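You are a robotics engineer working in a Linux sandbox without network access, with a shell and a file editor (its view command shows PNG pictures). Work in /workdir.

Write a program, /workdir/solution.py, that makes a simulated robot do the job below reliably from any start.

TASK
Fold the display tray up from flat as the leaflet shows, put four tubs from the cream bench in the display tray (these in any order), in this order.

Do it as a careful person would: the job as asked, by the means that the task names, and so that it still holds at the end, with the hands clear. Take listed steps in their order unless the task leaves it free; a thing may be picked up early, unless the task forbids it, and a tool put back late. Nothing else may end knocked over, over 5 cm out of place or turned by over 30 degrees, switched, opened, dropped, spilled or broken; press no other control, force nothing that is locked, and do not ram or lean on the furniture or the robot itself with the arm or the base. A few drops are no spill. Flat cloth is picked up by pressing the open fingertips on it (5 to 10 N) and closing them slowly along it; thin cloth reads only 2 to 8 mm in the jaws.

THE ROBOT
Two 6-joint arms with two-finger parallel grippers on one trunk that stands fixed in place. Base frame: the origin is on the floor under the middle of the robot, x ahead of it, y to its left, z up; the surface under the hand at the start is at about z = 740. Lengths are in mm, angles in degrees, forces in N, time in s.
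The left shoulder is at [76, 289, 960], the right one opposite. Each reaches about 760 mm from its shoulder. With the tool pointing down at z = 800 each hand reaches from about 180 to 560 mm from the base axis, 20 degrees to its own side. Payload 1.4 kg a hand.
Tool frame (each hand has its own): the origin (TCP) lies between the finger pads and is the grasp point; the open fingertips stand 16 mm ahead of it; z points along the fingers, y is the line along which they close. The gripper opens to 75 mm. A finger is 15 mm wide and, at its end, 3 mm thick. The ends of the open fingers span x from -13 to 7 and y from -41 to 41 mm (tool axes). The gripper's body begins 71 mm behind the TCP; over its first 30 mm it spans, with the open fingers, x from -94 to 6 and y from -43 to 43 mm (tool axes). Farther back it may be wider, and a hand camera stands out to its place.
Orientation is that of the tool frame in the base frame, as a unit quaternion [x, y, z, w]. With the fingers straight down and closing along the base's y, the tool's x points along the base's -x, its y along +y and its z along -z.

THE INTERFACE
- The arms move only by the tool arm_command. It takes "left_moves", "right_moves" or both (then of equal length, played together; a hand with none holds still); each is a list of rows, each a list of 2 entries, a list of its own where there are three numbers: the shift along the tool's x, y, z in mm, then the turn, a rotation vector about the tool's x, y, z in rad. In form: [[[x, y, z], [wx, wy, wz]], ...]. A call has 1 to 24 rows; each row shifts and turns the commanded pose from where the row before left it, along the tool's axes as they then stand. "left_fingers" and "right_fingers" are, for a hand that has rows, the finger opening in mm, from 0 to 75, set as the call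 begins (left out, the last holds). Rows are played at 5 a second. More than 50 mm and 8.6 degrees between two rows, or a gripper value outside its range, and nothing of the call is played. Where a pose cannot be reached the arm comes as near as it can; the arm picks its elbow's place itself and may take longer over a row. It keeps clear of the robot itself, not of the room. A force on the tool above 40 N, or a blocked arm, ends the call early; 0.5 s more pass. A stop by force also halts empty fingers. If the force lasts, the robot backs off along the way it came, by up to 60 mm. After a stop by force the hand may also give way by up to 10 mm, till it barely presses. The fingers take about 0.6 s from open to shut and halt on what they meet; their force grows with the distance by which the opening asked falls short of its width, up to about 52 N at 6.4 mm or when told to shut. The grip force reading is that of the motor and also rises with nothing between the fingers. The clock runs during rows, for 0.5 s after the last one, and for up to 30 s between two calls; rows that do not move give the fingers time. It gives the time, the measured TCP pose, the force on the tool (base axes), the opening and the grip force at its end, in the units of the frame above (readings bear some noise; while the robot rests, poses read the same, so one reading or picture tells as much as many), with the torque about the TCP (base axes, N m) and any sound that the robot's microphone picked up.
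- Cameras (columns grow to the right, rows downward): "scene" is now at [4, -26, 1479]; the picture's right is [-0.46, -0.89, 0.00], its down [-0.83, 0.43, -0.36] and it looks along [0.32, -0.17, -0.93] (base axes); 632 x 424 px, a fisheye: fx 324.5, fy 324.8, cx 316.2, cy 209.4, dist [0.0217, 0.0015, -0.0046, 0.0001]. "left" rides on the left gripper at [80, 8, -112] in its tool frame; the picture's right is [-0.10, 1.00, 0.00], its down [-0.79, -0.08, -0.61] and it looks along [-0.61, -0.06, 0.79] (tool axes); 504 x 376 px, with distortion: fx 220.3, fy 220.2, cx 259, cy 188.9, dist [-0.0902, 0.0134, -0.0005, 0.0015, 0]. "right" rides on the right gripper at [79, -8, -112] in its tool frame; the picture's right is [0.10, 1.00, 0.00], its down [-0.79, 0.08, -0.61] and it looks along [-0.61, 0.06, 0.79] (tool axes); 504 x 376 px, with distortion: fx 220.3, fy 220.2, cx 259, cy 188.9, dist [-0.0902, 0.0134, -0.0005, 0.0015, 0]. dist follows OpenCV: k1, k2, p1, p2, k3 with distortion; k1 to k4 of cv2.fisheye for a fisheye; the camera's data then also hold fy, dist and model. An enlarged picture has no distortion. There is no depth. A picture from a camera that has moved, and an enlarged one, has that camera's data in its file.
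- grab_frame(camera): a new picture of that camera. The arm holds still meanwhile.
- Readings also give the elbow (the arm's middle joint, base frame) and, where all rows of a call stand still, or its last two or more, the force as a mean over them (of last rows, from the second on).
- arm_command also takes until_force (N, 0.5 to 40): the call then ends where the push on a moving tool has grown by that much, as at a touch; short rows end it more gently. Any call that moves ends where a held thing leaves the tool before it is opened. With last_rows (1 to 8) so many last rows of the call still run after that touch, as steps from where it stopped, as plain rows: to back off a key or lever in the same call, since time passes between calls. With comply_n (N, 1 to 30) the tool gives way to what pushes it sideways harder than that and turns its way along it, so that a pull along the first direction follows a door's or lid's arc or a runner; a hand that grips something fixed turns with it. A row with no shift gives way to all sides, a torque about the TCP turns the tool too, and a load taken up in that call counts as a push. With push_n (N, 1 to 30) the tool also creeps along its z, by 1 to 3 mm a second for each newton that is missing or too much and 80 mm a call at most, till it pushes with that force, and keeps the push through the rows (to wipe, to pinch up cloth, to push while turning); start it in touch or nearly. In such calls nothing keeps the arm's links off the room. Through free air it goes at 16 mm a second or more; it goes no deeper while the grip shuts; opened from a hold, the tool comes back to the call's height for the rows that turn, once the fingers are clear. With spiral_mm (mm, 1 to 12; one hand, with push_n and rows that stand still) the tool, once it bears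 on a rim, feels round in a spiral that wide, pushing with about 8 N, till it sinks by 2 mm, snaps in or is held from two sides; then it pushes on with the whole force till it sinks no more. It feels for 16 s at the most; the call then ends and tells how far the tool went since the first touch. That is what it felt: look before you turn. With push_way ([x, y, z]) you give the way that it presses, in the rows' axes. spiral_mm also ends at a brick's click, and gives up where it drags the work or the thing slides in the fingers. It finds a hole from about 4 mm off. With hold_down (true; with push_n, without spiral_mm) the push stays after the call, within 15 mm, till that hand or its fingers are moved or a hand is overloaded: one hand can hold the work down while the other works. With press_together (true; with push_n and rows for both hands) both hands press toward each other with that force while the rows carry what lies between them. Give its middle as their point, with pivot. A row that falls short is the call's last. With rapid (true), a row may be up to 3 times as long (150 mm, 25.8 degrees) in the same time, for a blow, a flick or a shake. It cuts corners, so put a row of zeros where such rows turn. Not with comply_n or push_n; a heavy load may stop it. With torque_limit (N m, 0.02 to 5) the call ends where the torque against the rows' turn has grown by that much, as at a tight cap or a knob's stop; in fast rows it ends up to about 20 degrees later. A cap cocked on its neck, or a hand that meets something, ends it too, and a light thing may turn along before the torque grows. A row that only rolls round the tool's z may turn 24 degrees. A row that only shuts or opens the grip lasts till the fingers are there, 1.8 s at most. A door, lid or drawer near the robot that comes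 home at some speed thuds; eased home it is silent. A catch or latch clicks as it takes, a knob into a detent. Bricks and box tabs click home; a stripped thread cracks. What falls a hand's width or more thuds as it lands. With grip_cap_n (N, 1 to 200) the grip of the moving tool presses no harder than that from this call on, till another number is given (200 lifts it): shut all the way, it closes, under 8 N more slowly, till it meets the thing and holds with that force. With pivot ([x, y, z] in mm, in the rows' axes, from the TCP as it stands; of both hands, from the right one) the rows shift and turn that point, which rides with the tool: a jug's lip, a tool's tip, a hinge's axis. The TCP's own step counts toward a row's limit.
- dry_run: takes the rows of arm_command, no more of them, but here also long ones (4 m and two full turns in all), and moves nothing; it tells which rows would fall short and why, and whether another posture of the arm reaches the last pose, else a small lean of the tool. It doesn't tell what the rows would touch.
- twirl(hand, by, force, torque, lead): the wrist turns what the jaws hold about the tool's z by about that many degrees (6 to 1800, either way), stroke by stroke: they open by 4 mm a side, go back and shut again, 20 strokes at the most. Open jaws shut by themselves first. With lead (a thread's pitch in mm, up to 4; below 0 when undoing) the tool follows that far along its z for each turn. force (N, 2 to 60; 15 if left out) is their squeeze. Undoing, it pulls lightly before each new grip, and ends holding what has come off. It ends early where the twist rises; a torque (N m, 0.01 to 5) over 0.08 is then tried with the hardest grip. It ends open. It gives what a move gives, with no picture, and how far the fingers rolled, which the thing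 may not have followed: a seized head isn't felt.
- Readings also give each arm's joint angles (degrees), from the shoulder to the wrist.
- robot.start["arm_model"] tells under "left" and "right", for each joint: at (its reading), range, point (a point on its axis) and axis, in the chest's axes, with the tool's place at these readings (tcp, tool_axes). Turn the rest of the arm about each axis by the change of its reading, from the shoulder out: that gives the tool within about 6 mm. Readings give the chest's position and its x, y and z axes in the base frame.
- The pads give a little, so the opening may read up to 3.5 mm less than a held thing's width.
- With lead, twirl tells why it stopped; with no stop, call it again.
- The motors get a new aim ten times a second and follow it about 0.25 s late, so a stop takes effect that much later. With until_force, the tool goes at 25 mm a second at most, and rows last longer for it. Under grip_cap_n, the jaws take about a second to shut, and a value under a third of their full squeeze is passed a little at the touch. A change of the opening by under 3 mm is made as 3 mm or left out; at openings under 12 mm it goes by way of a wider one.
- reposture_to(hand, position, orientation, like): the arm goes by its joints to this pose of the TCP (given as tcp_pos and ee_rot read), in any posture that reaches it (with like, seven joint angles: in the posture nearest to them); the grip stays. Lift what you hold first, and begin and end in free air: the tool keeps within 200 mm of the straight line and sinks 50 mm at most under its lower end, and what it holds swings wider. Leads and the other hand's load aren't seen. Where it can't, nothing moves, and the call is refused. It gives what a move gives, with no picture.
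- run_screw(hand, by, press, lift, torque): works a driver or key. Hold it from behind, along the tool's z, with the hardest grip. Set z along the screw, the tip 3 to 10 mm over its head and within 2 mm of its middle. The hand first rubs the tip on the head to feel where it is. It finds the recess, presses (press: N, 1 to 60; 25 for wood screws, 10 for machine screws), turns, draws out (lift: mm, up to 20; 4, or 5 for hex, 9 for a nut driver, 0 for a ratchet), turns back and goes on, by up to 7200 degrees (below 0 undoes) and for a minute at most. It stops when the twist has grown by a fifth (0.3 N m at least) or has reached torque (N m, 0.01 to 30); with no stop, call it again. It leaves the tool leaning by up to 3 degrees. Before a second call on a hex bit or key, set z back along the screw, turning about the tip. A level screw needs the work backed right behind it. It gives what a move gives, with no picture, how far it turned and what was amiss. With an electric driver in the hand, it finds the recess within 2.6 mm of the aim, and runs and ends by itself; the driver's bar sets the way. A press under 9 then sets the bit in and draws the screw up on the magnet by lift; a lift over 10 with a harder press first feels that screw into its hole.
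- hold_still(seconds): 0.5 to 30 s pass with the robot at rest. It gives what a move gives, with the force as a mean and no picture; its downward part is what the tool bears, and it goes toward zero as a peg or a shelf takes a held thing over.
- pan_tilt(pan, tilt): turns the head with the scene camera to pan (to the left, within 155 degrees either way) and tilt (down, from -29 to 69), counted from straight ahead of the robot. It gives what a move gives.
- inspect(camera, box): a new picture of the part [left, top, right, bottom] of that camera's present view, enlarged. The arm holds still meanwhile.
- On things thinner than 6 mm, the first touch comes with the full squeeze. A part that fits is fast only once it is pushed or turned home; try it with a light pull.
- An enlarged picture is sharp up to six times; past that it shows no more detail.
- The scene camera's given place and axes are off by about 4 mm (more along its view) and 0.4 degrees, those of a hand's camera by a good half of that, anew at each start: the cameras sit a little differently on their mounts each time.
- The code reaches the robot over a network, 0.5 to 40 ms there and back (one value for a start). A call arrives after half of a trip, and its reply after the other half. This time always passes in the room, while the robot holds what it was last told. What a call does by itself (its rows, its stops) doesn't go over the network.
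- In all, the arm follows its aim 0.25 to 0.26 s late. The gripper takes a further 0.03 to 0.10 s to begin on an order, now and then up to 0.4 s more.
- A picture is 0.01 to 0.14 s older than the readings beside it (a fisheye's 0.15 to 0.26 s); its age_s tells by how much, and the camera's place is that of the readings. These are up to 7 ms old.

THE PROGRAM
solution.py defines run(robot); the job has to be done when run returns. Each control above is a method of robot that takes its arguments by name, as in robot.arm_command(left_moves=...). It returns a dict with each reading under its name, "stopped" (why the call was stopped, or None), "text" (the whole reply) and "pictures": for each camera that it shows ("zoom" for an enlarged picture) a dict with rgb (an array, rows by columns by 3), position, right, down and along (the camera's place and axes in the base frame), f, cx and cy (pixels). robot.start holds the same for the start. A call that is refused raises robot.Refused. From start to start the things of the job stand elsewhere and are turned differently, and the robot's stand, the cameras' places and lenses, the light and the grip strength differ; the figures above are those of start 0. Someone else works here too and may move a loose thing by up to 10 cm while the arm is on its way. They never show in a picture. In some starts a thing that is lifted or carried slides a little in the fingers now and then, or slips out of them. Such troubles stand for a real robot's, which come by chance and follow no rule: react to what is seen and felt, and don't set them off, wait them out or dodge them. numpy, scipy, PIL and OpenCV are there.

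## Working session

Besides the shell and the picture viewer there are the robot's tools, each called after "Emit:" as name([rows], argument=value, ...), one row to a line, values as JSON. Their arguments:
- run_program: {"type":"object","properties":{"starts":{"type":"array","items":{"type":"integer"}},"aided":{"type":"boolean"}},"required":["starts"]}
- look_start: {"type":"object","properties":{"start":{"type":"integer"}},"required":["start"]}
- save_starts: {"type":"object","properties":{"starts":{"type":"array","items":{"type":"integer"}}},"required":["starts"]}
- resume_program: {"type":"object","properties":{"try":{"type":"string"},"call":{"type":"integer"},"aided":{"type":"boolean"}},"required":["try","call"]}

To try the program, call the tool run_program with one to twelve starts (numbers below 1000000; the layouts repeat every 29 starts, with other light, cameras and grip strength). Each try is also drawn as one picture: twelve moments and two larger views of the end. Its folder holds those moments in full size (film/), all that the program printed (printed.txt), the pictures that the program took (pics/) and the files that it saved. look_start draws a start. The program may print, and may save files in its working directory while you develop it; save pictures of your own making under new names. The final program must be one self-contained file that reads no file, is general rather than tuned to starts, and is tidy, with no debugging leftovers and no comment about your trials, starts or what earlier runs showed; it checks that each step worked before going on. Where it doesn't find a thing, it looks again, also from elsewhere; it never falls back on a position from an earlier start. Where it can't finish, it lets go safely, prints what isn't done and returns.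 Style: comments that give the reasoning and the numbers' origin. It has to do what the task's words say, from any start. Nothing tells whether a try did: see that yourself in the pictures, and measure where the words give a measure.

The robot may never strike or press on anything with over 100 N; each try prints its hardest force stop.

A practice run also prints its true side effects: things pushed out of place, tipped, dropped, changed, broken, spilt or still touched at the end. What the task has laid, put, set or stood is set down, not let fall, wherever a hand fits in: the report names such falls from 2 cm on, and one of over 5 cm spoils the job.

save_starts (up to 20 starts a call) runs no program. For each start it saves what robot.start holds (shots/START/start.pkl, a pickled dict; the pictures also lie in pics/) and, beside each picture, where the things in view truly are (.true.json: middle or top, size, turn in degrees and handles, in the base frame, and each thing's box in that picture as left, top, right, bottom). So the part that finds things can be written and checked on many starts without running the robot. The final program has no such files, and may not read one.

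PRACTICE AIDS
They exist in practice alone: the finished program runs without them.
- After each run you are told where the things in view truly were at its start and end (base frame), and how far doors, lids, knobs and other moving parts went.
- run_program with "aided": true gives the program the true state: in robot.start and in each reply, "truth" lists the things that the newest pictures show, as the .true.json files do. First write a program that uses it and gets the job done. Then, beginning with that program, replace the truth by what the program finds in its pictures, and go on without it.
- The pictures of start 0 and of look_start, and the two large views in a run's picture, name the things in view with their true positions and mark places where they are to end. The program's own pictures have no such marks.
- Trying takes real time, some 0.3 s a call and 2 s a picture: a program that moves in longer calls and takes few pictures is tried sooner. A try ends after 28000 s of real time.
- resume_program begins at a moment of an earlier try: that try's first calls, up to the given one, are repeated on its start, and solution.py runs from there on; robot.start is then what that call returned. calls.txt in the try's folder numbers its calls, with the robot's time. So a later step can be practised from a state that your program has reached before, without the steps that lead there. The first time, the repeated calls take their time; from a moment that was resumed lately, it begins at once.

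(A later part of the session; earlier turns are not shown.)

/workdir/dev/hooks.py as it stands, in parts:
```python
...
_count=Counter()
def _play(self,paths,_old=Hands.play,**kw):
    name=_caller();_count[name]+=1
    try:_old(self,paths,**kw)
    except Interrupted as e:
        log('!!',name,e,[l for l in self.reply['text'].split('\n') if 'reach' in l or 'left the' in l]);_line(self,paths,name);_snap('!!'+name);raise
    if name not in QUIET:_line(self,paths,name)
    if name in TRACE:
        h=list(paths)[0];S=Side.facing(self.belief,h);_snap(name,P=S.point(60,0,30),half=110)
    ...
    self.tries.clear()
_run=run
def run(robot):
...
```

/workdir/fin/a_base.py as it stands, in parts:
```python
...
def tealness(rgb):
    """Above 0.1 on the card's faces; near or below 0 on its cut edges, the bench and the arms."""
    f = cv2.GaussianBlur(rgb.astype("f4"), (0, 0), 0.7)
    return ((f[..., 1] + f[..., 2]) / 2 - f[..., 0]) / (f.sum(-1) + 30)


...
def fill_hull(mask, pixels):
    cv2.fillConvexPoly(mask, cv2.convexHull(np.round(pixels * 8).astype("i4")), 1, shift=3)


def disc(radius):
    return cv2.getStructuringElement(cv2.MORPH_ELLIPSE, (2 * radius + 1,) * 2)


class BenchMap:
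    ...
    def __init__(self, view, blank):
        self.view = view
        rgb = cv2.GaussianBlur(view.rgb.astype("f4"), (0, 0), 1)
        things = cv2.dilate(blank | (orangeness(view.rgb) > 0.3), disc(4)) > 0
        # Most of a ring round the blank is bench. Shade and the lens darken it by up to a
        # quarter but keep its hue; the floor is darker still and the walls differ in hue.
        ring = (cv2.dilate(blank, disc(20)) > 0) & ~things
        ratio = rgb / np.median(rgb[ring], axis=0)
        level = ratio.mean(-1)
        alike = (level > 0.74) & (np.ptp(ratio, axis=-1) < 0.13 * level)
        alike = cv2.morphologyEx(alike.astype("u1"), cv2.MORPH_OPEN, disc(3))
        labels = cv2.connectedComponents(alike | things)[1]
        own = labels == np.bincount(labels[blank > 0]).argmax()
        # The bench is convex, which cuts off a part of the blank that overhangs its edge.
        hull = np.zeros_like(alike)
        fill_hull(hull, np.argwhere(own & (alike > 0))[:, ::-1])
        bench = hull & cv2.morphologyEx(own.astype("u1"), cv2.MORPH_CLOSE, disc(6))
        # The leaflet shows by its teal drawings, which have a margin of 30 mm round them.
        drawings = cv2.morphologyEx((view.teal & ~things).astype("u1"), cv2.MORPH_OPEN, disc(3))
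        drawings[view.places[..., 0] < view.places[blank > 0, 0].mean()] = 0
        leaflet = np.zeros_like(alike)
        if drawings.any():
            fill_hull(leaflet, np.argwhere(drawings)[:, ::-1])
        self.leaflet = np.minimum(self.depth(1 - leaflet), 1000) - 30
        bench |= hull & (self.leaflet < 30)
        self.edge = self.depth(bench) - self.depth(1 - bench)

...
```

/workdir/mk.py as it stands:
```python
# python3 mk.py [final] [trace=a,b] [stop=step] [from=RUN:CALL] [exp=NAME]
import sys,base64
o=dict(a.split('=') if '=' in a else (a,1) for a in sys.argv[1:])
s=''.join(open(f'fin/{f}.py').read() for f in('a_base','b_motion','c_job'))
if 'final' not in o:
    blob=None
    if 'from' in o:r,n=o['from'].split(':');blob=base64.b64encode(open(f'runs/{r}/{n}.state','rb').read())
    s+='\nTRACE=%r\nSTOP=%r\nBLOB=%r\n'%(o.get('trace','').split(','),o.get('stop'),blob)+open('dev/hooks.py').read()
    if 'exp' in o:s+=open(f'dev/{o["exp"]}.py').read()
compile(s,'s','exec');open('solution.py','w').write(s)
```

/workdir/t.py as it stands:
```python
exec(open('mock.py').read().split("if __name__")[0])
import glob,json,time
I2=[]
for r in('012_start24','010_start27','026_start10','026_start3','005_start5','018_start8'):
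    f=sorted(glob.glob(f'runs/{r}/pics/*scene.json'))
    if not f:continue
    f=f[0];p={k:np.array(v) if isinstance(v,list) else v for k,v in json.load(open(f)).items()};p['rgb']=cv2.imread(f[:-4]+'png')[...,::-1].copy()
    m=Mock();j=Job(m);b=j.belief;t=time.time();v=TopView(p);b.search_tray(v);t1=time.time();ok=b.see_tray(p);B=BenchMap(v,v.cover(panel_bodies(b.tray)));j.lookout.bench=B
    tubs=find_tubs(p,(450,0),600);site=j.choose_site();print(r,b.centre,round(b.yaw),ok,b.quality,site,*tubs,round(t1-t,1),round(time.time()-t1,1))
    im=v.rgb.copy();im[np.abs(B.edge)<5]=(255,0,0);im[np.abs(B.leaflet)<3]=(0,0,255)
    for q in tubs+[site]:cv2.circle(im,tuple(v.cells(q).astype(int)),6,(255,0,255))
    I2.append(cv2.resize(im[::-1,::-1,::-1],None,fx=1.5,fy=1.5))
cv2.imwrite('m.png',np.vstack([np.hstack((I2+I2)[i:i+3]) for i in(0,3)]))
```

View /workdir/m.png

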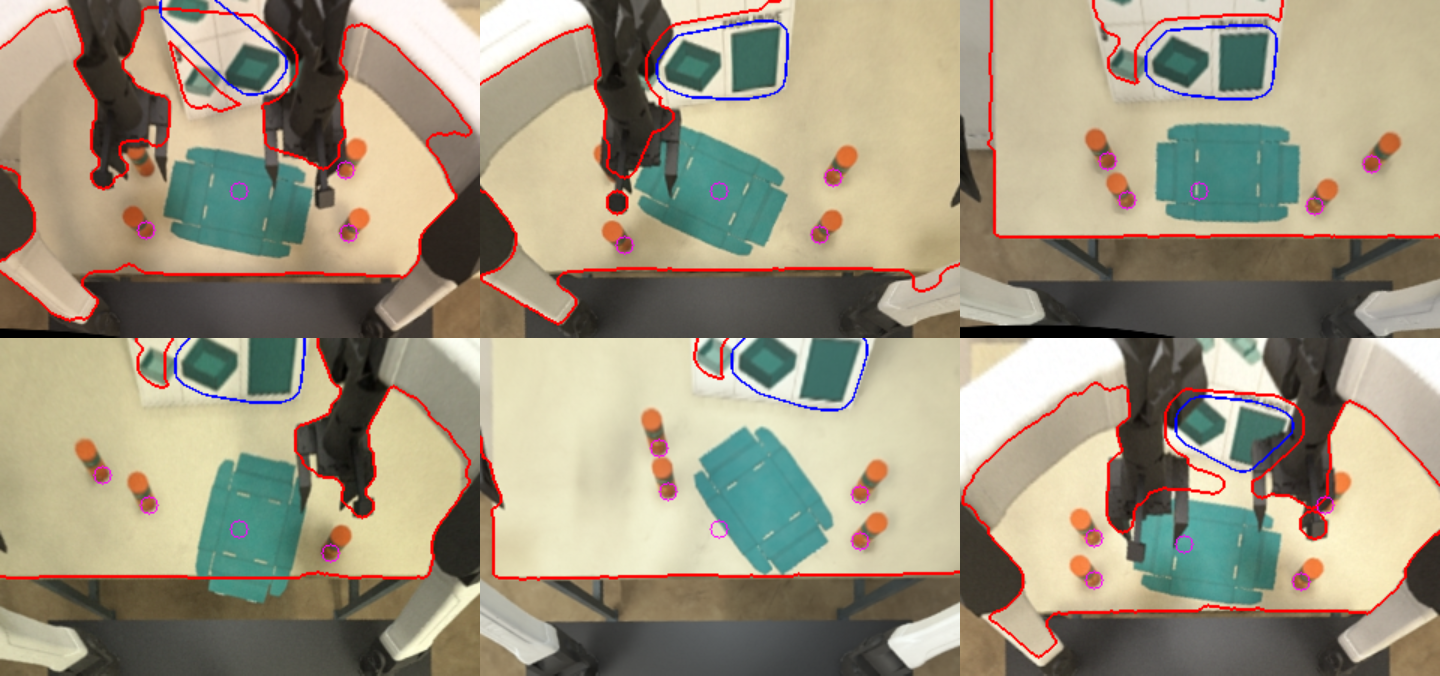

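```bash
cd /workdir; python3 - <<'E'
s=open('fin/a_base.py').read()
old=s[s.index("        # The leaflet shows by its teal"):s.index("        self.leaflet = np.minimum")]
new='''        # The leaflet stands beyond the blank. It shows by its teal drawings, some of them pale,
        # which lie within 60 mm of each other and have a margin of 30 mm round them.
        drawings = (tealness(view.rgb) > 0.03) & (cv2.dilate(blank, disc(6)) == 0)
        drawings &= view.places[..., 0] > view.places[blank > 0, 0].mean()
        drawings = cv2.morphologyEx(drawings.astype("u1"), cv2.MORPH_OPEN, disc(2))
        groups = cv2.connectedComponents(cv2.dilate(drawings, disc(8)))[1] * drawings
        leaflet = np.zeros_like(alike)
        if groups[view.teal].any():
            boldest = 1 + np.bincount(groups[view.teal])[1:].argmax()
            fill_hull(leaflet, np.argwhere(groups == boldest)[:, ::-1])
'''
s=s.replace(old,new)
open('fin/a_base.py','w').write(s)
E
python3 t.py | cut -c1-150; python3 mk.py trace=tuck,press_home
```

```text
012_start24 [407.2   3.1] 78 True (np.float64(0.9390862944162437), np.float64(3.9165031959201007)) [430.   0.] [325.2 251.2] [ 319.9 -288.2] [ 485.5 -
010_start27 [424.2  20.2] 66 True (np.float64(0.8629441624365483), np.float64(0.7239610743906549)) [430.   0.] [ 466.3 -303.7] [ 313.2 -267.7] [287.7 
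026_start10 [478.  -74.3] -91 True (np.float64(1.0), np.float64(0.34224208987835114)) [430.   0.] [508.9 245.3] [ 389.7 -307.9] [404.6 195.1] [ 500.2 
026_start3 [438.3 -35.4] -13 True (np.float64(0.7085427135678392), np.float64(2.4123624835252775)) [430.   0.] [494.4 243.7] [ 367.9 -240.1] [572.5 36
005_start5 [ 504.7 -120.8] 36 True (np.float64(0.9846938775510204), np.float64(0.807421533221738)) [430.   0.] [ 399.2 -375.3] [530.5 136.1] [ 523.6 -
018_start8 [373.7 -23.6] 82 True (np.float64(0.7614213197969543), np.float64(1.896943783193003)) [390.  40.] [406.1 283.1] [ 289.  -269.6] [295.9 283.
```

View /workdir/m.png

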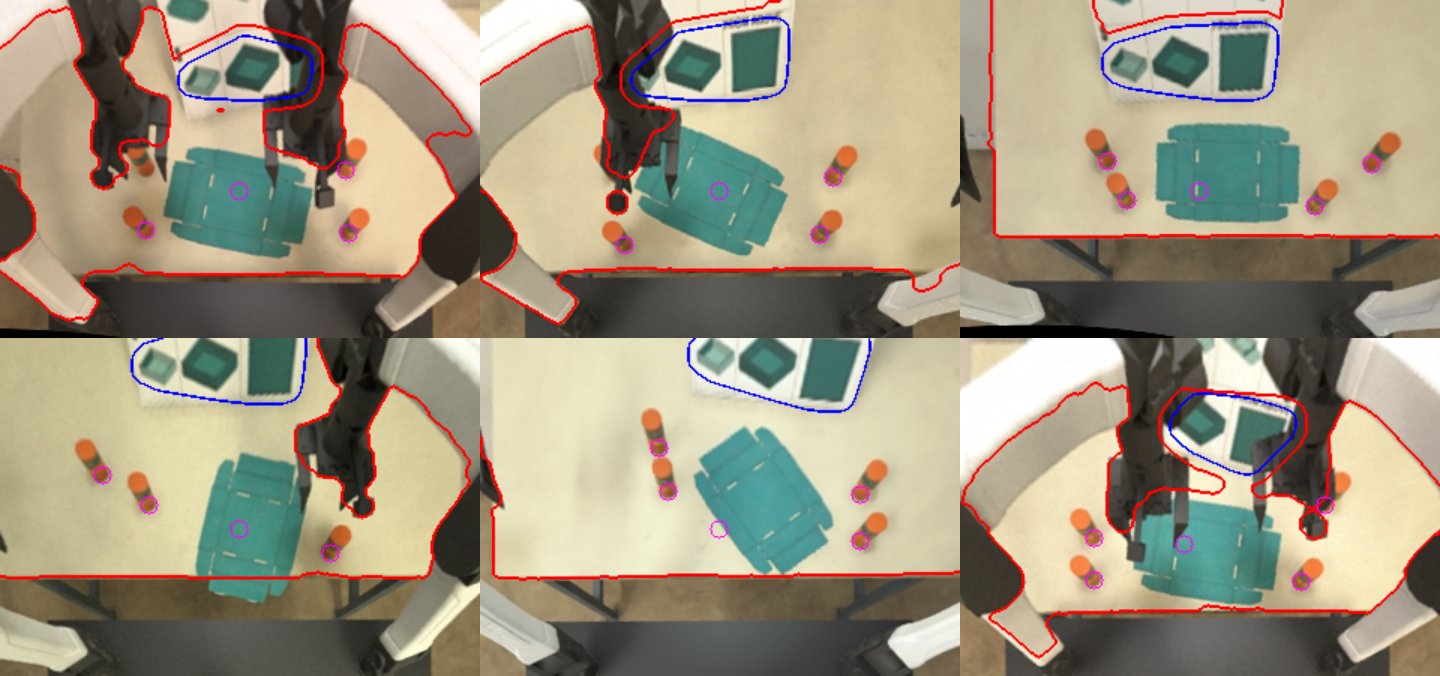

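Emit:
run_program(starts=[3,10], aided=true)

```text
start 3: the program crashed; ended at 5 s after 5 calls; force stops 0; side effects: none; picture: runs/045_start3/film.png
truly, at the start (base frame, mm): display tray middle [435.0, -38.0, 741.0], turned 167.0 degrees; tub middle [502.0, 242.0, 780.0], turned -120.0 degrees; display tray inside top [434.0, -42.0, 743.0], turned 167.0 degrees; tub middle [570.0, -294.0, 780.0], turned -97.0 degrees; tub middle [582.0, 367.0, 780.0], turned -109.0 degrees; tub middle [374.0, -246.0, 780.0], turned -115.0 degrees; display tray back wall middle [411.0, -141.0, 741.0], turned to 0.0 degrees (shut 90.0, open 0.0); display tray right back ear middle [293.0, -112.0, 741.0], turned to -0.0 degrees (shut 90.0, open 0.0); display tray right outer wall middle [325.0, -12.0, 741.0], turned to 0.0 degrees (shut 90.0, open 0.0); display tray right wall top middle [299.0, -6.0, 741.0], turned to 0.0 degrees (shut 90.0, open 0.0); display tray left back ear middle [529.0, -168.0, 741.0], turned to 0.0 degrees (shut 90.0, open 0.0); display tray right inner wall middle [273.0, 0.0, 741.0], turned to 0.0 degrees (shut 90.0, open 0.0); display tray left outer wall middle [544.0, -64.0, 741.0], turned to 0.0 degrees (shut 90.0, open 0.0); display tray left wall top middle [571.0, -70.0, 741.0], turned to 0.0 degrees (shut 90.0, open 0.0); display tray front wall middle [459.0, 65.0, 741.0], turned to 0.0 degrees (shut 90.0, open 0.0); display tray left inner wall middle [597.0, -77.0, 741.0], turned to 0.0 degrees (shut 90.0, open 0.0)
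truly, at the end (base frame, mm): display tray middle [435.0, -38.0, 741.0], turned 167.0 degrees; tub middle [502.0, 242.0, 780.0], turned -120.0 degrees; display tray inside top [434.0, -42.0, 743.0], turned 167.0 degrees; tub middle [570.0, -294.0, 780.0], turned -97.0 degrees; tub middle [582.0, 367.0, 780.0], turned -109.0 degrees; tub middle [374.0, -246.0, 780.0], turned -115.0 degrees; display tray right back ear middle [293.0, -112.0, 741.0], turned to -0.0 degrees (shut 90.0, open 0.0); display tray back wall middle [411.0, -141.0, 741.0], turned to 0.0 degrees (shut 90.0, open 0.0); display tray right front ear middle [341.0, 91.0, 741.0], turned to 0.0 degrees (shut 90.0, open 0.0)
truly, parts that move: display tray back wall turns from 90 (shut) to 0 (open) degrees: 0 at the start, 0 to 0 on the way, 0 at the end; display tray right back ear turns from 90 (shut) to 0 (open) degrees: -0 at the start, -0 to -0 on the way, -0 at the end; display tray right outer wall turns from 90 (shut) to 0 (open) degrees: 0 at the start, 0 to 0 on the way, 0 at the end; display tray right wall top turns from 90 (shut) to 0 (open) degrees: 0 at the start, 0 to 0 on the way, 0 at the end; display tray left back ear turns from 90 (shut) to 0 (open) degrees: 0 at the start, 0 to 0 on the way, 0 at the end; display tray right inner wall turns from 90 (shut) to 0 (open) degrees: 0 at the start, 0 to 0 on the way, 0 at the end; display tray left outer wall turns from 90 (shut) to 0 (open) degrees: 0 at the start, 0 to 0 on the way, 0 at the end; display tray left wall top turns from 90 (shut) to 0 (open) degrees: 0 at the start, 0 to 0 on the way, 0 at the end
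Traceback (most recent call last):
  File "solution.py", line 1734, in run
    else:_run(robot)
         ~~~~^^^^^^^
  File "solution.py", line 1627, in run
    job.work()
    ~~~~~~~~^^
  File "solution.py", line 1511, in work
    self.lookout.survey(self.folder.clicks, complete=self.tray_complete())
    ~~~~~~~~~~~~~~~~~~~^^^^^^^^^^^^^^^^^^^^^^^^^^^^^^^^^^^^^^^^^^^^^^^^^^^
  File "solution.py", line 977, in survey
    tray_seen = tray_seen or self.locate_tray(ends_in_doubt, complete)
                             ~~~~~~~~~~~~~~~~^^^^^^^^^^^^^^^^^^^^^^^^^
  File "solution.py", line 994, in locate_tray
    if belief.see_tray(self.tray_close_up(), least=0.3 if complete else 0.5):
       ~~~~~~~~~~~~~~~^^^^^^^^^^^^^^^^^^^^^^^^^^^^^^^^^^^^^^^^^^^^^^^^^^^^^^
  File "solution.py", line 1693, in _see
    log('   see',hand or 'scene',bool(r),'q %.2f m %.0f'%self.quality,self.centre,'%.1f'%wrap(self.yaw,180),np.degrees(self.tray[3:]).round().astype(int) if self.tray[3:].max()>.01 else '','| T',_truth());return r
                                                                                                                                                                                                   ~~~~~~^^
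  File "solution.py", line 1661, in _truth
    T=JOB.hands.robot.truth;t=[t for t in T if t['name']=='display tray']
      ^^^
NameError: name 'JOB' is not defined. Did you mean: 'Job'?

start 10: the program crashed; ended at 3 s after 5 calls; force stops 0; side effects: none; picture: runs/045_start10/film.png
truly, at the start (base frame, mm): display tray middle [474.0, -71.0, 741.0], turned -91.0 degrees; tub middle [500.0, -453.0, 780.0], turned -55.0 degrees; display tray inside top [478.0, -71.0, 743.0], turned -91.0 degrees; tub middle [509.0, 251.0, 780.0], turned -120.0 degrees; tub middle [405.0, 200.0, 780.0], turned -88.0 degrees; tub middle [389.0, -304.0, 780.0], turned -128.0 degrees; display tray right front ear middle [367.0, -190.0, 741.0], turned to 0.0 degrees (shut 90.0, open 0.0); display tray right inner wall middle [470.0, -238.0, 741.0], turned to 0.0 degrees (shut 90.0, open 0.0); display tray right wall top middle [471.0, -211.0, 741.0], turned to 0.0 degrees (shut 90.0, open 0.0)
truly, at the end (base frame, mm): display tray middle [474.0, -71.0, 741.0], turned -91.0 degrees; tub middle [500.0, -453.0, 780.0], turned -55.0 degrees; display tray inside top [478.0, -71.0, 743.0], turned -91.0 degrees; tub middle [509.0, 251.0, 780.0], turned -120.0 degrees; tub middle [405.0, 200.0, 780.0], turned -88.0 degrees; tub middle [389.0, -304.0, 780.0], turned -128.0 degrees; display tray right front ear middle [367.0, -190.0, 741.0], turned to 0.0 degrees (shut 90.0, open 0.0); display tray right inner wall middle [470.0, -238.0, 741.0], turned to 0.0 degrees (shut 90.0, open 0.0); display tray right wall top middle [471.0, -211.0, 741.0], turned to 0.0 degrees (shut 90.0, open 0.0); display tray right outer wall middle [472.0, -184.0, 741.0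], turned to 0.0 degrees (shut 90.0, open 0.0)
truly, parts that move: display tray right front ear turns from 90 (shut) to 0 (open) degrees: 0 at the start, 0 to 0 on the way, 0 at the end; display tray right inner wall turns from 90 (shut) to 0 (open) degrees: 0 at the start, 0 to 0 on the way, 0 at the end; display tray right wall top turns from 90 (shut) to 0 (open) degrees: 0 at the start, 0 to 0 on the way, 0 at the end; display tray right outer wall turns from 90 (shut) to 0 (open) degrees: 0 at the start, 0 to 0 on the way, 0 at the end
Traceback (most recent call last):
  File "solution.py", line 1734, in run
    else:_run(robot)
         ~~~~^^^^^^^
  File "solution.py", line 1627, in run
    job.work()
    ~~~~~~~~^^
  File "solution.py", line 1511, in work
    self.lookout.survey(self.folder.clicks, complete=self.tray_complete())
    ~~~~~~~~~~~~~~~~~~~^^^^^^^^^^^^^^^^^^^^^^^^^^^^^^^^^^^^^^^^^^^^^^^^^^^
  File "solution.py", line 977, in survey
    tray_seen = tray_seen or self.locate_tray(ends_in_doubt, complete)
                             ~~~~~~~~~~~~~~~~^^^^^^^^^^^^^^^^^^^^^^^^^
  File "solution.py", line 994, in locate_tray
    if belief.see_tray(self.tray_close_up(), least=0.3 if complete else 0.5):
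       ~~~~~~~~~~~~~~~^^^^^^^^^^^^^^^^^^^^^^^^^^^^^^^^^^^^^^^^^^^^^^^^^^^^^^
  File "solution.py", line 1693, in _see
    log('   see',hand or 'scene',bool(r),'q %.2f m %.0f'%self.quality,self.centre,'%.1f'%wrap(self.yaw,180),np.degrees(self.tray[3:]).round().astype(int) if self.tray[3:].max()>.01 else '','| T',_truth());return r
                                                                                                                                                                                                   ~~~~~~^^
  File "solution.py", line 1661, in _truth
    T=JOB.hands.robot.truth;t=[t for t in T if t['name']=='display tray']
      ^^^
NameError: name 'JOB' is not defined. Did you mean: 'Job'?
```

```bash
cd /workdir; sed -i 's/^_run=run$/Job.__init__=_init\n_run=run/' dev/hooks.py; python3 mk.py trace=tuck,press_home
```

```text
(no output)
```

Emit:
run_program(starts=[10], aided=true)

```text
start 10: the program crashed; ended at 50 s after 42 calls; force stops 0; side effects: none; picture: runs/046_start10/film.png
truly, at the start (base frame, mm): display tray middle [474.0, -71.0, 741.0], turned -91.0 degrees; tub middle [500.0, -453.0, 780.0], turned -55.0 degrees; display tray inside top [478.0, -71.0, 743.0], turned -91.0 degrees; tub middle [509.0, 251.0, 780.0], turned -120.0 degrees; tub middle [405.0, 200.0, 780.0], turned -88.0 degrees; tub middle [389.0, -304.0, 780.0], turned -128.0 degrees; display tray right front ear middle [367.0, -190.0, 741.0], turned to 0.0 degrees (shut 90.0, open 0.0); display tray right inner wall middle [470.0, -238.0, 741.0], turned to 0.0 degrees (shut 90.0, open 0.0); display tray right wall top middle [471.0, -211.0, 741.0], turned to 0.0 degrees (shut 90.0, open 0.0)
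truly, at the end (base frame, mm): display tray middle [474.0, -71.0, 741.0], turned -91.0 degrees; tub middle [500.0, -453.0, 780.0], turned -55.0 degrees; display tray inside top [478.0, -71.0, 743.0], turned -91.0 degrees; tub middle [509.0, 251.0, 780.0], turned -120.0 degrees; tub middle [405.0, 200.0, 780.0], turned -88.0 degrees; tub middle [389.0, -304.0, 780.0], turned -128.0 degrees; display tray left inner wall middle [478.0, 96.0, 741.0], turned to 0.0 degrees (shut 90.0, open 0.0); display tray left wall top middle [477.0, 69.0, 741.0], turned to 0.0 degrees (shut 90.0, open 0.0); display tray left outer wall middle [476.0, 41.0, 741.0], turned to 0.0 degrees (shut 90.0, open 0.0); display tray left back ear middle [581.0, 48.0, 741.0], turned to 0.0 degrees (shut 90.0, open 0.0); display tray left front ear middle [372.0, 53.0, 741.0], turned to 0.0 degrees (shut 90.0, open 0.0); leaflet middle [765.0, 26.0, 873.0], turned -87.0 degrees; display tray back wall middle [580.0, -73.0, 741.0], turned to 0.0 degrees (shut 90.0, open 0.0); display tray front wall middle [368.0, -69.0, 741.0], turned to 0.0 degrees (shut 90.0, open 0.0); display tray right front ear middle [367.0, -190.0, 741.0], turned to 0.0 degrees (shut 90.0, open 0.0); display tray right inner wall middle [470.0, -238.0, 741.0], turned to 0.0 degrees (shut 90.0, open 0.0)
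truly, parts that move: display tray right front ear turns from 90 (shut) to 0 (open) degrees: 0 at the start, 0 to 0 on the way, 0 at the end; display tray right inner wall turns from 90 (shut) to 0 (open) degrees: 0 at the start, 0 to 0 on the way, 0 at the end; display tray right wall top turns from 90 (shut) to 0 (open) degrees: 0 at the start, 0 to 0 on the way, 0 at the end; display tray right outer wall turns from 90 (shut) to 0 (open) degrees: 0 at the start, 0 to 0 on the way, 0 at the end; display tray front wall turns from 90 (shut) to 0 (open) degrees: 0 at the start, 0 to 0 on the way, 0 at the end; display tray back wall turns from 90 (shut) to 0 (open) degrees: 0 at the start, 0 to 0 on the way, 0 at the end; display tray right back ear turns from 90 (shut) to 0 (open) degrees: 0 at the start, 0 to 0 on the way, 0 at the end; display tray left front ear turns from 90 (shut) to 0 (open) degrees: 0 at the start, 0 to 0 on the way, 0 at the end
Traceback (most recent call last):
  File "solution.py", line 1735, in run
    else:_run(robot)
         ~~~~^^^^^^^
  File "solution.py", line 1627, in run
    job.work()
    ~~~~~~~~^^
  File "solution.py", line 1519, in work
    step(*details)
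    ~~~~^^^^^^^^^^
  File "solution.py", line 1590, in stand_aside
    self.porter.carry(tub, places[np.argsort(cost)[:60:6]], floor=0)
    ~~~~~~~~~~~~~~~~~^^^^^^^^^^^^^^^^^^^^^^^^^^^^^^^^^^^^^^^^^^^^^^^
  File "solution.py", line 1108, in carry
    offset = self.pick(hand, tub, R)
  File "solution.py", line 1141, in pick
    hands.grip(hand, 0, force=20, rows=3)
    ~~~~~~~~~~^^^^^^^^^^^^^^^^^^^^^^^^^^^
  File "solution.py", line 846, in grip
    self.play({hand: [self.meant[hand]] * rows}, {hand: opening}, grip_cap_n=force)
    ~~~~~~~~~^^^^^^^^^^^^^^^^^^^^^^^^^^^^^^^^^^^^^^^^^^^^^^^^^^^^^^^^^^^^^^^^^^^^^^
  File "solution.py", line 1679, in _play
    try:_old(self,paths,**kw)
        ~~~~^^^^^^^^^^^^^^^^^
TypeError: 'dict' object is not callable
```

```bash
cd /workdir; sed -i 's/def _play(self,paths,_old=Hands.play,\*\*kw)/def _play(self,paths,*a,_old=Hands.play,**kw)/; s/try:_old(self,paths,\*\*kw)/try:_old(self,paths,*a,**kw)/' dev/hooks.py; python3 mk.py trace=tuck,press_home; cut -c1-200 runs/046_start10/log.txt
```

```text
   see scene True q 1.00 m 0 [476.1 -75.9] 88.8  | T (474,-71,741|89) 
   found [ 502.4 -455.4] [511.2 246.8] [ 391.7 -306.7] [407.1 196.3] filled 0 | T  (500,-453,780) (509,251,780) (405,200,780) (389,-304,780)
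STEP 5 t 3 real 6 calibrate site None
reposture right [-0.3  0.7 -0.3] None
reposture left [-0.3  0.   0. ] None
   see right True q 0.86 m 15 [480.9 -73.1] 89.1  | T (474,-71,741|89) 
   see right True q 0.82 m 8 [482.  -71.1] 89.1  | T (474,-71,741|89) 
   see right True q 0.87 m 1 [483.4 -70.1] 89.2  | T (474,-71,741|89) 
   see right True q 0.90 m 1 [483.4 -70.1] 89.2  | T (474,-71,741|89) 
   see left True q 0.82 m 6 [481.6 -67.5] 89.5  | T (474,-71,741|89) 
   see left True q 0.79 m 7 [480.8 -66.6] 89.6  | T (474,-71,741|89) 
   see left True q 0.86 m 1 [480.9 -66.2] 89.6  | T (474,-71,741|89) 
   see left True q 0.90 m 1 [480.9 -65.9] 89.5  | T (474,-71,741|89) 
   see scene True q 1.00 m 0 [480.7 -66. ] 89.5  | T (474,-71,741|89) 
   found [511.5 257.2] [ 399.3 -297.9] [ 511.9 -444.9] [408.  205.3] filled 0 | T  (500,-453,780) (509,251,780) (405,200,780) (389,-304,780)
STEP 38 t 45 real 58 stand_aside [511.5 257.2] site [430.   0.]
  39    48 approach    l [322.   24.7 117.8] L [0 0] e [-1.5 -3.6 -1.1] F [ 1 -8  0] w 75.1 0.1
   tubs left [511.5 257.2] -> [511.1 259. ] | T  (500,-453,780) (509,251,780) (405,200,780) (389,-304,780)
  42    50 pick        l [325.   26.3  49.5] L [0 0] e [-0.2 -1.5 -0.5] F [ 0 -1  2] w 75.1 0.1
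```

Emit:
run_program(starts=[10], aided=true)

```text
start 10: the program ran to its end; ended at 683 s after 449 calls; force stops 0; side effects: none; picture: runs/047_start10/film.png
truly, at the start (base frame, mm): display tray middle [474.0, -71.0, 741.0], turned -91.0 degrees; tub middle [500.0, -453.0, 780.0], turned -55.0 degrees; display tray inside top [478.0, -71.0, 743.0], turned -91.0 degrees; tub middle [509.0, 251.0, 780.0], turned -120.0 degrees; tub middle [405.0, 200.0, 780.0], turned -88.0 degrees; tub middle [389.0, -304.0, 780.0], turned -128.0 degrees; display tray right front ear middle [367.0, -190.0, 741.0], turned to 0.0 degrees (shut 90.0, open 0.0); display tray right inner wall middle [470.0, -238.0, 741.0], turned to 0.0 degrees (shut 90.0, open 0.0); display tray right wall top middle [471.0, -211.0, 741.0], turned to 0.0 degrees (shut 90.0, open 0.0)
truly, at the end (base frame, mm): display tray middle [423.0, -1.0, 741.0], turned -90.0 degrees; tub middle [471.0, 349.0, 780.0], turned -108.0 degrees; display tray inside top [427.0, -2.0, 743.0], turned -90.0 degrees; tub middle [391.0, -367.0, 780.0], turned -138.0 degrees; tub middle [369.0, 353.0, 780.0], turned -63.0 degrees; tub middle [500.0, -453.0, 780.0], turned -55.0 degrees; display tray left inner wall middle [424.0, 165.0, 742.0], turned to 0.1 degrees (shut 90.0, open 0.0); display tray right inner wall middle [423.0, -128.0, 800.0], turned to 16.8 degrees (shut 90.0, open 0.0); display tray left wall top middle [424.0, 138.0, 742.0], turned to -0.0 degrees (shut 90.0, open 0.0); display tray left front ear middle [374.0, 89.0, 770.0], turned to 81.1 degrees (shut 90.0, open 0.0); display tray right wall top middle [423.0, -129.0, 774.0], turned to 42.0 degrees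 (shut 90.0, open 0.0); display tray right front ear middle [373.0, -92.0, 770.0], turned to 80.6 degrees (shut 90.0, open 0.0); display tray left outer wall middle [424.0, 111.0, 742.0], turned to 0.0 degrees (shut 90.0, open 0.0); display tray right outer wall middle [423.0, -109.0, 756.0], turned to 36.5 degrees (shut 90.0, open 0.0)
truly, parts that move: display tray right front ear turns from 90 (shut) to 0 (open) degrees: 0 at the start, -78.7 to 158.3 on the way, 80.6 at the end; display tray right inner wall turns from 90 (shut) to 0 (open) degrees: 0 at the start, 0 to 46.5 on the way, 16.8 at the end; display tray right wall top turns from 90 (shut) to 0 (open) degrees: 0 at the start, -0.2 to 98.5 on the way, 42 at the end; display tray right outer wall turns from 90 (shut) to 0 (open) degrees: 0 at the start, -0.1 to 88.4 on the way, 36.5 at the end; display tray front wall turns from 90 (shut) to 0 (open) degrees: 0 at the start, -0.1 to 161.2 on the way, 80.1 at the end; display tray back wall turns from 90 (shut) to 0 (open) degrees: 0 at the start, -0.1 to 161.2 on the way, 81.1 at the end; display tray right back ear turns from 90 (shut) to 0 (open) degrees: 0 at the start, -78.8 to 158.9 on the way, 81.6 at the end; display tray left front ear turns from 90 (shut) to 0 (open) degrees: 0 at the start, -78.7 to 160.9 on the way, 81.1 at the end
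fold_end was interrupted: stopped in row 3 (right hand): the held thing left the tool; the commanded pose is now the measured one
fold_end was interrupted: the end wall did not close over the ears
fold_end was interrupted: the end wall did not close over the ears
fold_end was interrupted: the end wall did not close over the ears
fold_end was interrupted: the end wall did not close over the ears
fold_end was interrupted: the end wall did not close over the ears
fold_end was interrupted: the end wall did not close over the ears
fold_end was interrupted: the end wall did not close over the ears
Stopped, because fold_end did not succeed. Not done: end wall 1, end wall 2, 4 of the tubs.
```

```bash
cd /workdir; L=runs/047_start10/log.txt; grep -n -E "STEP|angle|PRINT|!!|END" $L | cut -c1-170 | head -40; grep -n "see" $L | sed -n 14,45p | cut -c1-210
```

```text
3:STEP 5 t 3 real 5 calibrate site None
16:STEP 38 t 45 real 53 stand_aside [511.9 257.7] site [430.   0.]
30:STEP 54 t 65 real 83 stand_aside [ 399.7 -297.6] site [430.   0.]
42:STEP 67 t 80 real 105 stand_aside [407.9 205.5] site [430.   0.]
54:STEP 80 t 98 real 132 drag [430.   0.] -89.57958335334467 site [430.   0.]
69:STEP 89 t 112 real 158 drag [430.   0.] -55.038698968140636 site [430.   0.]
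84:STEP 98 t 127 real 180 drag [430.   0.] -22.48204267332528 site [430.   0.]
99:STEP 107 t 142 real 202 drag [430.   0.] -7.119031082714173 site [430.   0.]
114:STEP 116 t 155 real 220 drag [430.   0.] -5.297248488204218 site [430.   0.]
129:STEP 125 t 168 real 238 drag [430.   0.] -5.154712882531214 site [430.   0.]
144:STEP 134 t 182 real 255 drag [430.   0.] -5.082538214233523 site [430.   0.]
159:STEP 143 t 195 real 273 fold_side right site [430.   0.]
180:   angle ('wall', np.int64(1)) 84 | T (438,-4,741|4) bw=84 lbe=-38 rbe=-38
187:   angle ('ear', np.int64(1), np.int64(-1)) 88 | T (438,-4,741|4) bw=85 lbe=86 rbe=-38
194:   angle ('ear', np.int64(1), np.int64(1)) 80 | T (438,-5,741|4) bw=86 lbe=86 rbe=82
199:STEP 185 t 269 real 423 fold_side left site [430.   0.]
220:   angle ('wall', np.int64(-1)) 84 | T (438,-4,741|4) bw=86 fw=84 lbe=86 lfe=-38 rbe=82 rfe=-38
227:   angle ('ear', np.int64(-1), np.int64(-1)) 88 | T (438,-4,741|4) bw=86 fw=85 lbe=85 lfe=82 rbe=82 rfe=-38
234:   angle ('ear', np.int64(-1), np.int64(1)) 76 | T (438,-4,741|4) bw=86 fw=85 lbe=85 lfe=82 rbe=82 rfe=81
239:STEP 227 t 342 real 559 swivel [430.   0.] 85.07990418855513 site [430.   0.]
249:STEP 238 t 363 real 591 fold_end right site [430.   0.]
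270:!! roll_over stopped in row 3 (right hand): the held thing left the tool; the commanded pose is now the measured one ['stopped in row 3 (right hand): the held thing l
273:   SNAP 0 !!roll_over (429,-9,741|89) bw=86 fw=86 lbe=85 lfe=82 rbe=90 rfe=90 riw=46 row=88 rwt=98
274:PRINT fold_end was interrupted: stopped in row 3 (right hand): the held thing left the tool; the commanded pose is now the measured one
282:STEP 269 t 408 real 674 fold_end right site [430.   0.]
300:PRINT fold_end was interrupted: the end wall did not close over the ears
308:STEP 294 t 447 real 745 fold_end right site [430.   0.]
326:PRINT fold_end was interrupted: the end wall did not close over the ears
334:STEP 319 t 486 real 800 fold_end right site [430.   0.]
352:PRINT fold_end was interrupted: the end wall did not close over the ears
360:STEP 344 t 526 real 849 fold_end right site [430.   0.]
378:PRINT fold_end was interrupted: the end wall did not close over the ears
386:STEP 369 t 564 real 892 fold_end right site [430.   0.]
405:PRINT fold_end was interrupted: the end wall did not close over the ears
413:STEP 395 t 603 real 938 fold_end right site [430.   0.]
432:PRINT fold_end was interrupted: the end wall did not close over the ears
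440:STEP 421 t 642 real 986 fold_end right site [430.   0.]
459:PRINT fold_end was interrupted: the end wall did not close over the ears
467:STEP 447 t 681 real 1038 fold_end right site [430.   0.]
470:PRINT Stopped, because fold_end did not succeed. Not done: end wall 1, end wall 2, 4 of the tubs.
67:   see scene True q 0.90 m 15 [445.8 -13.2] 55.0  | T (440,-19,742|54) 
82:   see scene True q 0.95 m 7 [444.9  -3. ] 22.5  | T (441,-10,742|22) 
97:   see scene True q 0.91 m 15 [443.6   2.1] 7.1  | T (440,-4,742|6) 
112:   see scene True q 0.90 m 12 [441.2   1.6] 5.3  | T (439,-4,742|4) 
127:   see scene True q 0.91 m 12 [440.3   1.1] 5.2  | T (438,-4,742|4) 
142:   see scene True q 0.90 m 11 [439.7   0.9] 5.1  | T (438,-4,742|4) 
157:   see scene True q 0.90 m 10 [439.2   0.5] 4.9  | T (438,-4,742|4) 
161:   see left True q 0.83 m 0 [439.1  -0.5] 4.9  | T (438,-4,742|4) 
165:   see right True q 0.69 m 1 [440.6   0.6] 5.1  | T (438,-4,741|4) 
174:   see right True q 0.70 m 4 [440.8   1.1] 5.2 [ 0  0  0 18  0  0  0  0  0  0  0  0] | T (438,-5,741|4) bw=17
197:   see scene True q 0.92 m 2 [438.7   0.3] 5.0 [ 0  0  0 86 89 79  0  0  0  0  0  0] | T (438,-4,741|4) 
201:   see right True q 0.73 m 2 [440.5   1.3] 4.7 [ 0  0  0 86 88 79  0  0  0  0  0  0] | T (438,-4,741|4) bw=86 lbe=86 rbe=82
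205:   see left True q 0.73 m 6 [442.9   1. ] 4.7 [ 0  0  0 86 88 82  0  0  0  0  0  0] | T (438,-4,741|4) bw=86 lbe=86 rbe=82
214:   see left True q 0.72 m 3 [442.5   0.5] 4.6 [22  0  0 86 88 82  0  0  0  0  0  0] | T (438,-4,741|4) bw=86 fw=22 lbe=86 rbe=82
237:   see scene True q 0.85 m 2 [438.4   0.8] 4.9 [86 88 76 86 88 82  0  0  0  0  0  0] | T (438,-4,741|4) fw=85
241:   see right True q 0.74 m 4 [439.5  -0.1] 5.3 [86 87 76 86 88 82  0  0  0  0  0  0] | T (438,-4,741|4) bw=86 fw=85 lbe=85 lfe=82 rbe=82 rfe=81
247:   see scene True q 0.98 m 3 [430.3  -4.6] -89.9 [87 87 76 86 89 82  0  0  0  0  0  0] | T (429,-9,741|89) lfe=82 rfe=81
251:   see left True q 0.76 m 0 [430.4  -4.4] -89.9 [87 87 76 86 88 82  0  0  0  0  0  0] | T (429,-9,741|89) bw=85 fw=85 lbe=85 lfe=82 rbe=82 rfe=81
255:   see right True q 0.63 m 0 [430.2  -4.6] -89.9 [87 87 76 86 88 82  0  0  0  0  0  0] | T (429,-9,741|89) bw=85 fw=85 lbe=85 lfe=82 rbe=82 rfe=81
264:   see right True q 0.69 m 2 [429.9  -4.4] -90.0 [87 87 76 86 88 82  0  0  0 19  0  0] | T (429,-9,741|89) bw=84 fw=84 lbe=85 lfe=82 rbe=82 rfe=81 row=18
280:   see scene True q 0.95 m 1 [430.3  -4.8] -89.9 [87 87 76 86 89 82  0  0  0 48 51 61] | T (429,-10,741|89) lfe=81 rfe=83 riw=21 row=48 rwt=52
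284:   see left True q 0.39 m 1 [430.2  -5. ] -89.9 [87 87 76 86 88 82  0  0  0 47 51 65] | T (429,-10,741|89) bw=85 fw=85 lbe=85 lfe=81 rbe=83 rfe=83 riw=21 row=48 rwt=52
288:   see right True q 0.64 m 0 [430.   -4.1] -90.0 [87 87 75 86 88 82  0  0  0 48 51 65] | T (429,-10,741|89) bw=85 fw=85 lbe=85 lfe=81 rbe=83 rfe=83 riw=21 row=48 rwt=52
306:   see scene True q 0.92 m 10 [429.2  -4. ] -89.8 [87 87 75 86 89 82  0  0  0 34 41 66] | T (428,-9,741|89) lfe=81 rfe=81 riw=17 row=37 rwt=42
310:   see left True q 0.48 m 2 [429.7  -4. ] -89.7 [87 86 75 86 88 82  0  0  0 34 41 66] | T (428,-9,741|89) bw=84 fw=84 lbe=85 lfe=81 rbe=82 rfe=81 riw=17 row=37 rwt=42
314:   see right True q 0.76 m 3 [430.   -1.7] 90.0 [87 86 75 86 88 82  0  0  0 34 42 61] | T (428,-9,741|89) bw=84 fw=84 lbe=85 lfe=81 rbe=82 rfe=81 riw=17 row=37 rwt=42
332:   see scene True q 0.86 m 11 [428.2  -2.3] -89.7 [87 86 75 86 88 82  0  0  0 33 41 66] | T (427,-7,741|-90) lfe=81 rfe=80 riw=17 row=37 rwt=42
336:   see left True q 0.43 m 3 [427.2  -2.2] -89.7 [87 86 75 86 88 82  0  0  0 33 40 66] | T (427,-7,741|-90) bw=83 fw=82 lbe=85 lfe=81 rbe=82 rfe=80 riw=17 row=37 rwt=42
340:   see right True q 0.77 m 3 [427.3  -0.6] -89.9 [87 86 75 86 88 82  0  0  0 33 41 62] | T (427,-7,741|-90) bw=83 fw=82 lbe=85 lfe=81 rbe=82 rfe=80 riw=17 row=37 rwt=42
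358:   see scene True q 0.74 m 13 [428.   -1.4] -89.7 [87 86 75 86 88 82  0  0  0 30 41 67] | T (426,-6,741|-90) lfe=81 rfe=81 riw=16 row=36 rwt=41
362:   see left True q 0.45 m 4 [425.4  -0.9] 89.9 [87 86 75 86 88 82  0  0  0 31 40 66] | T (426,-6,741|-90) bw=82 fw=80 lbe=85 lfe=81 rbe=82 rfe=81 riw=16 row=36 rwt=41
366:   see right True q 0.68 m 5 [425.3   2. ] -89.9 [87 86 75 86 88 82  0  0  0 30 44 62] | T (426,-6,741|-90) bw=82 fw=80 lbe=85 lfe=81 rbe=82 rfe=81 riw=16 row=36 rwt=41
```

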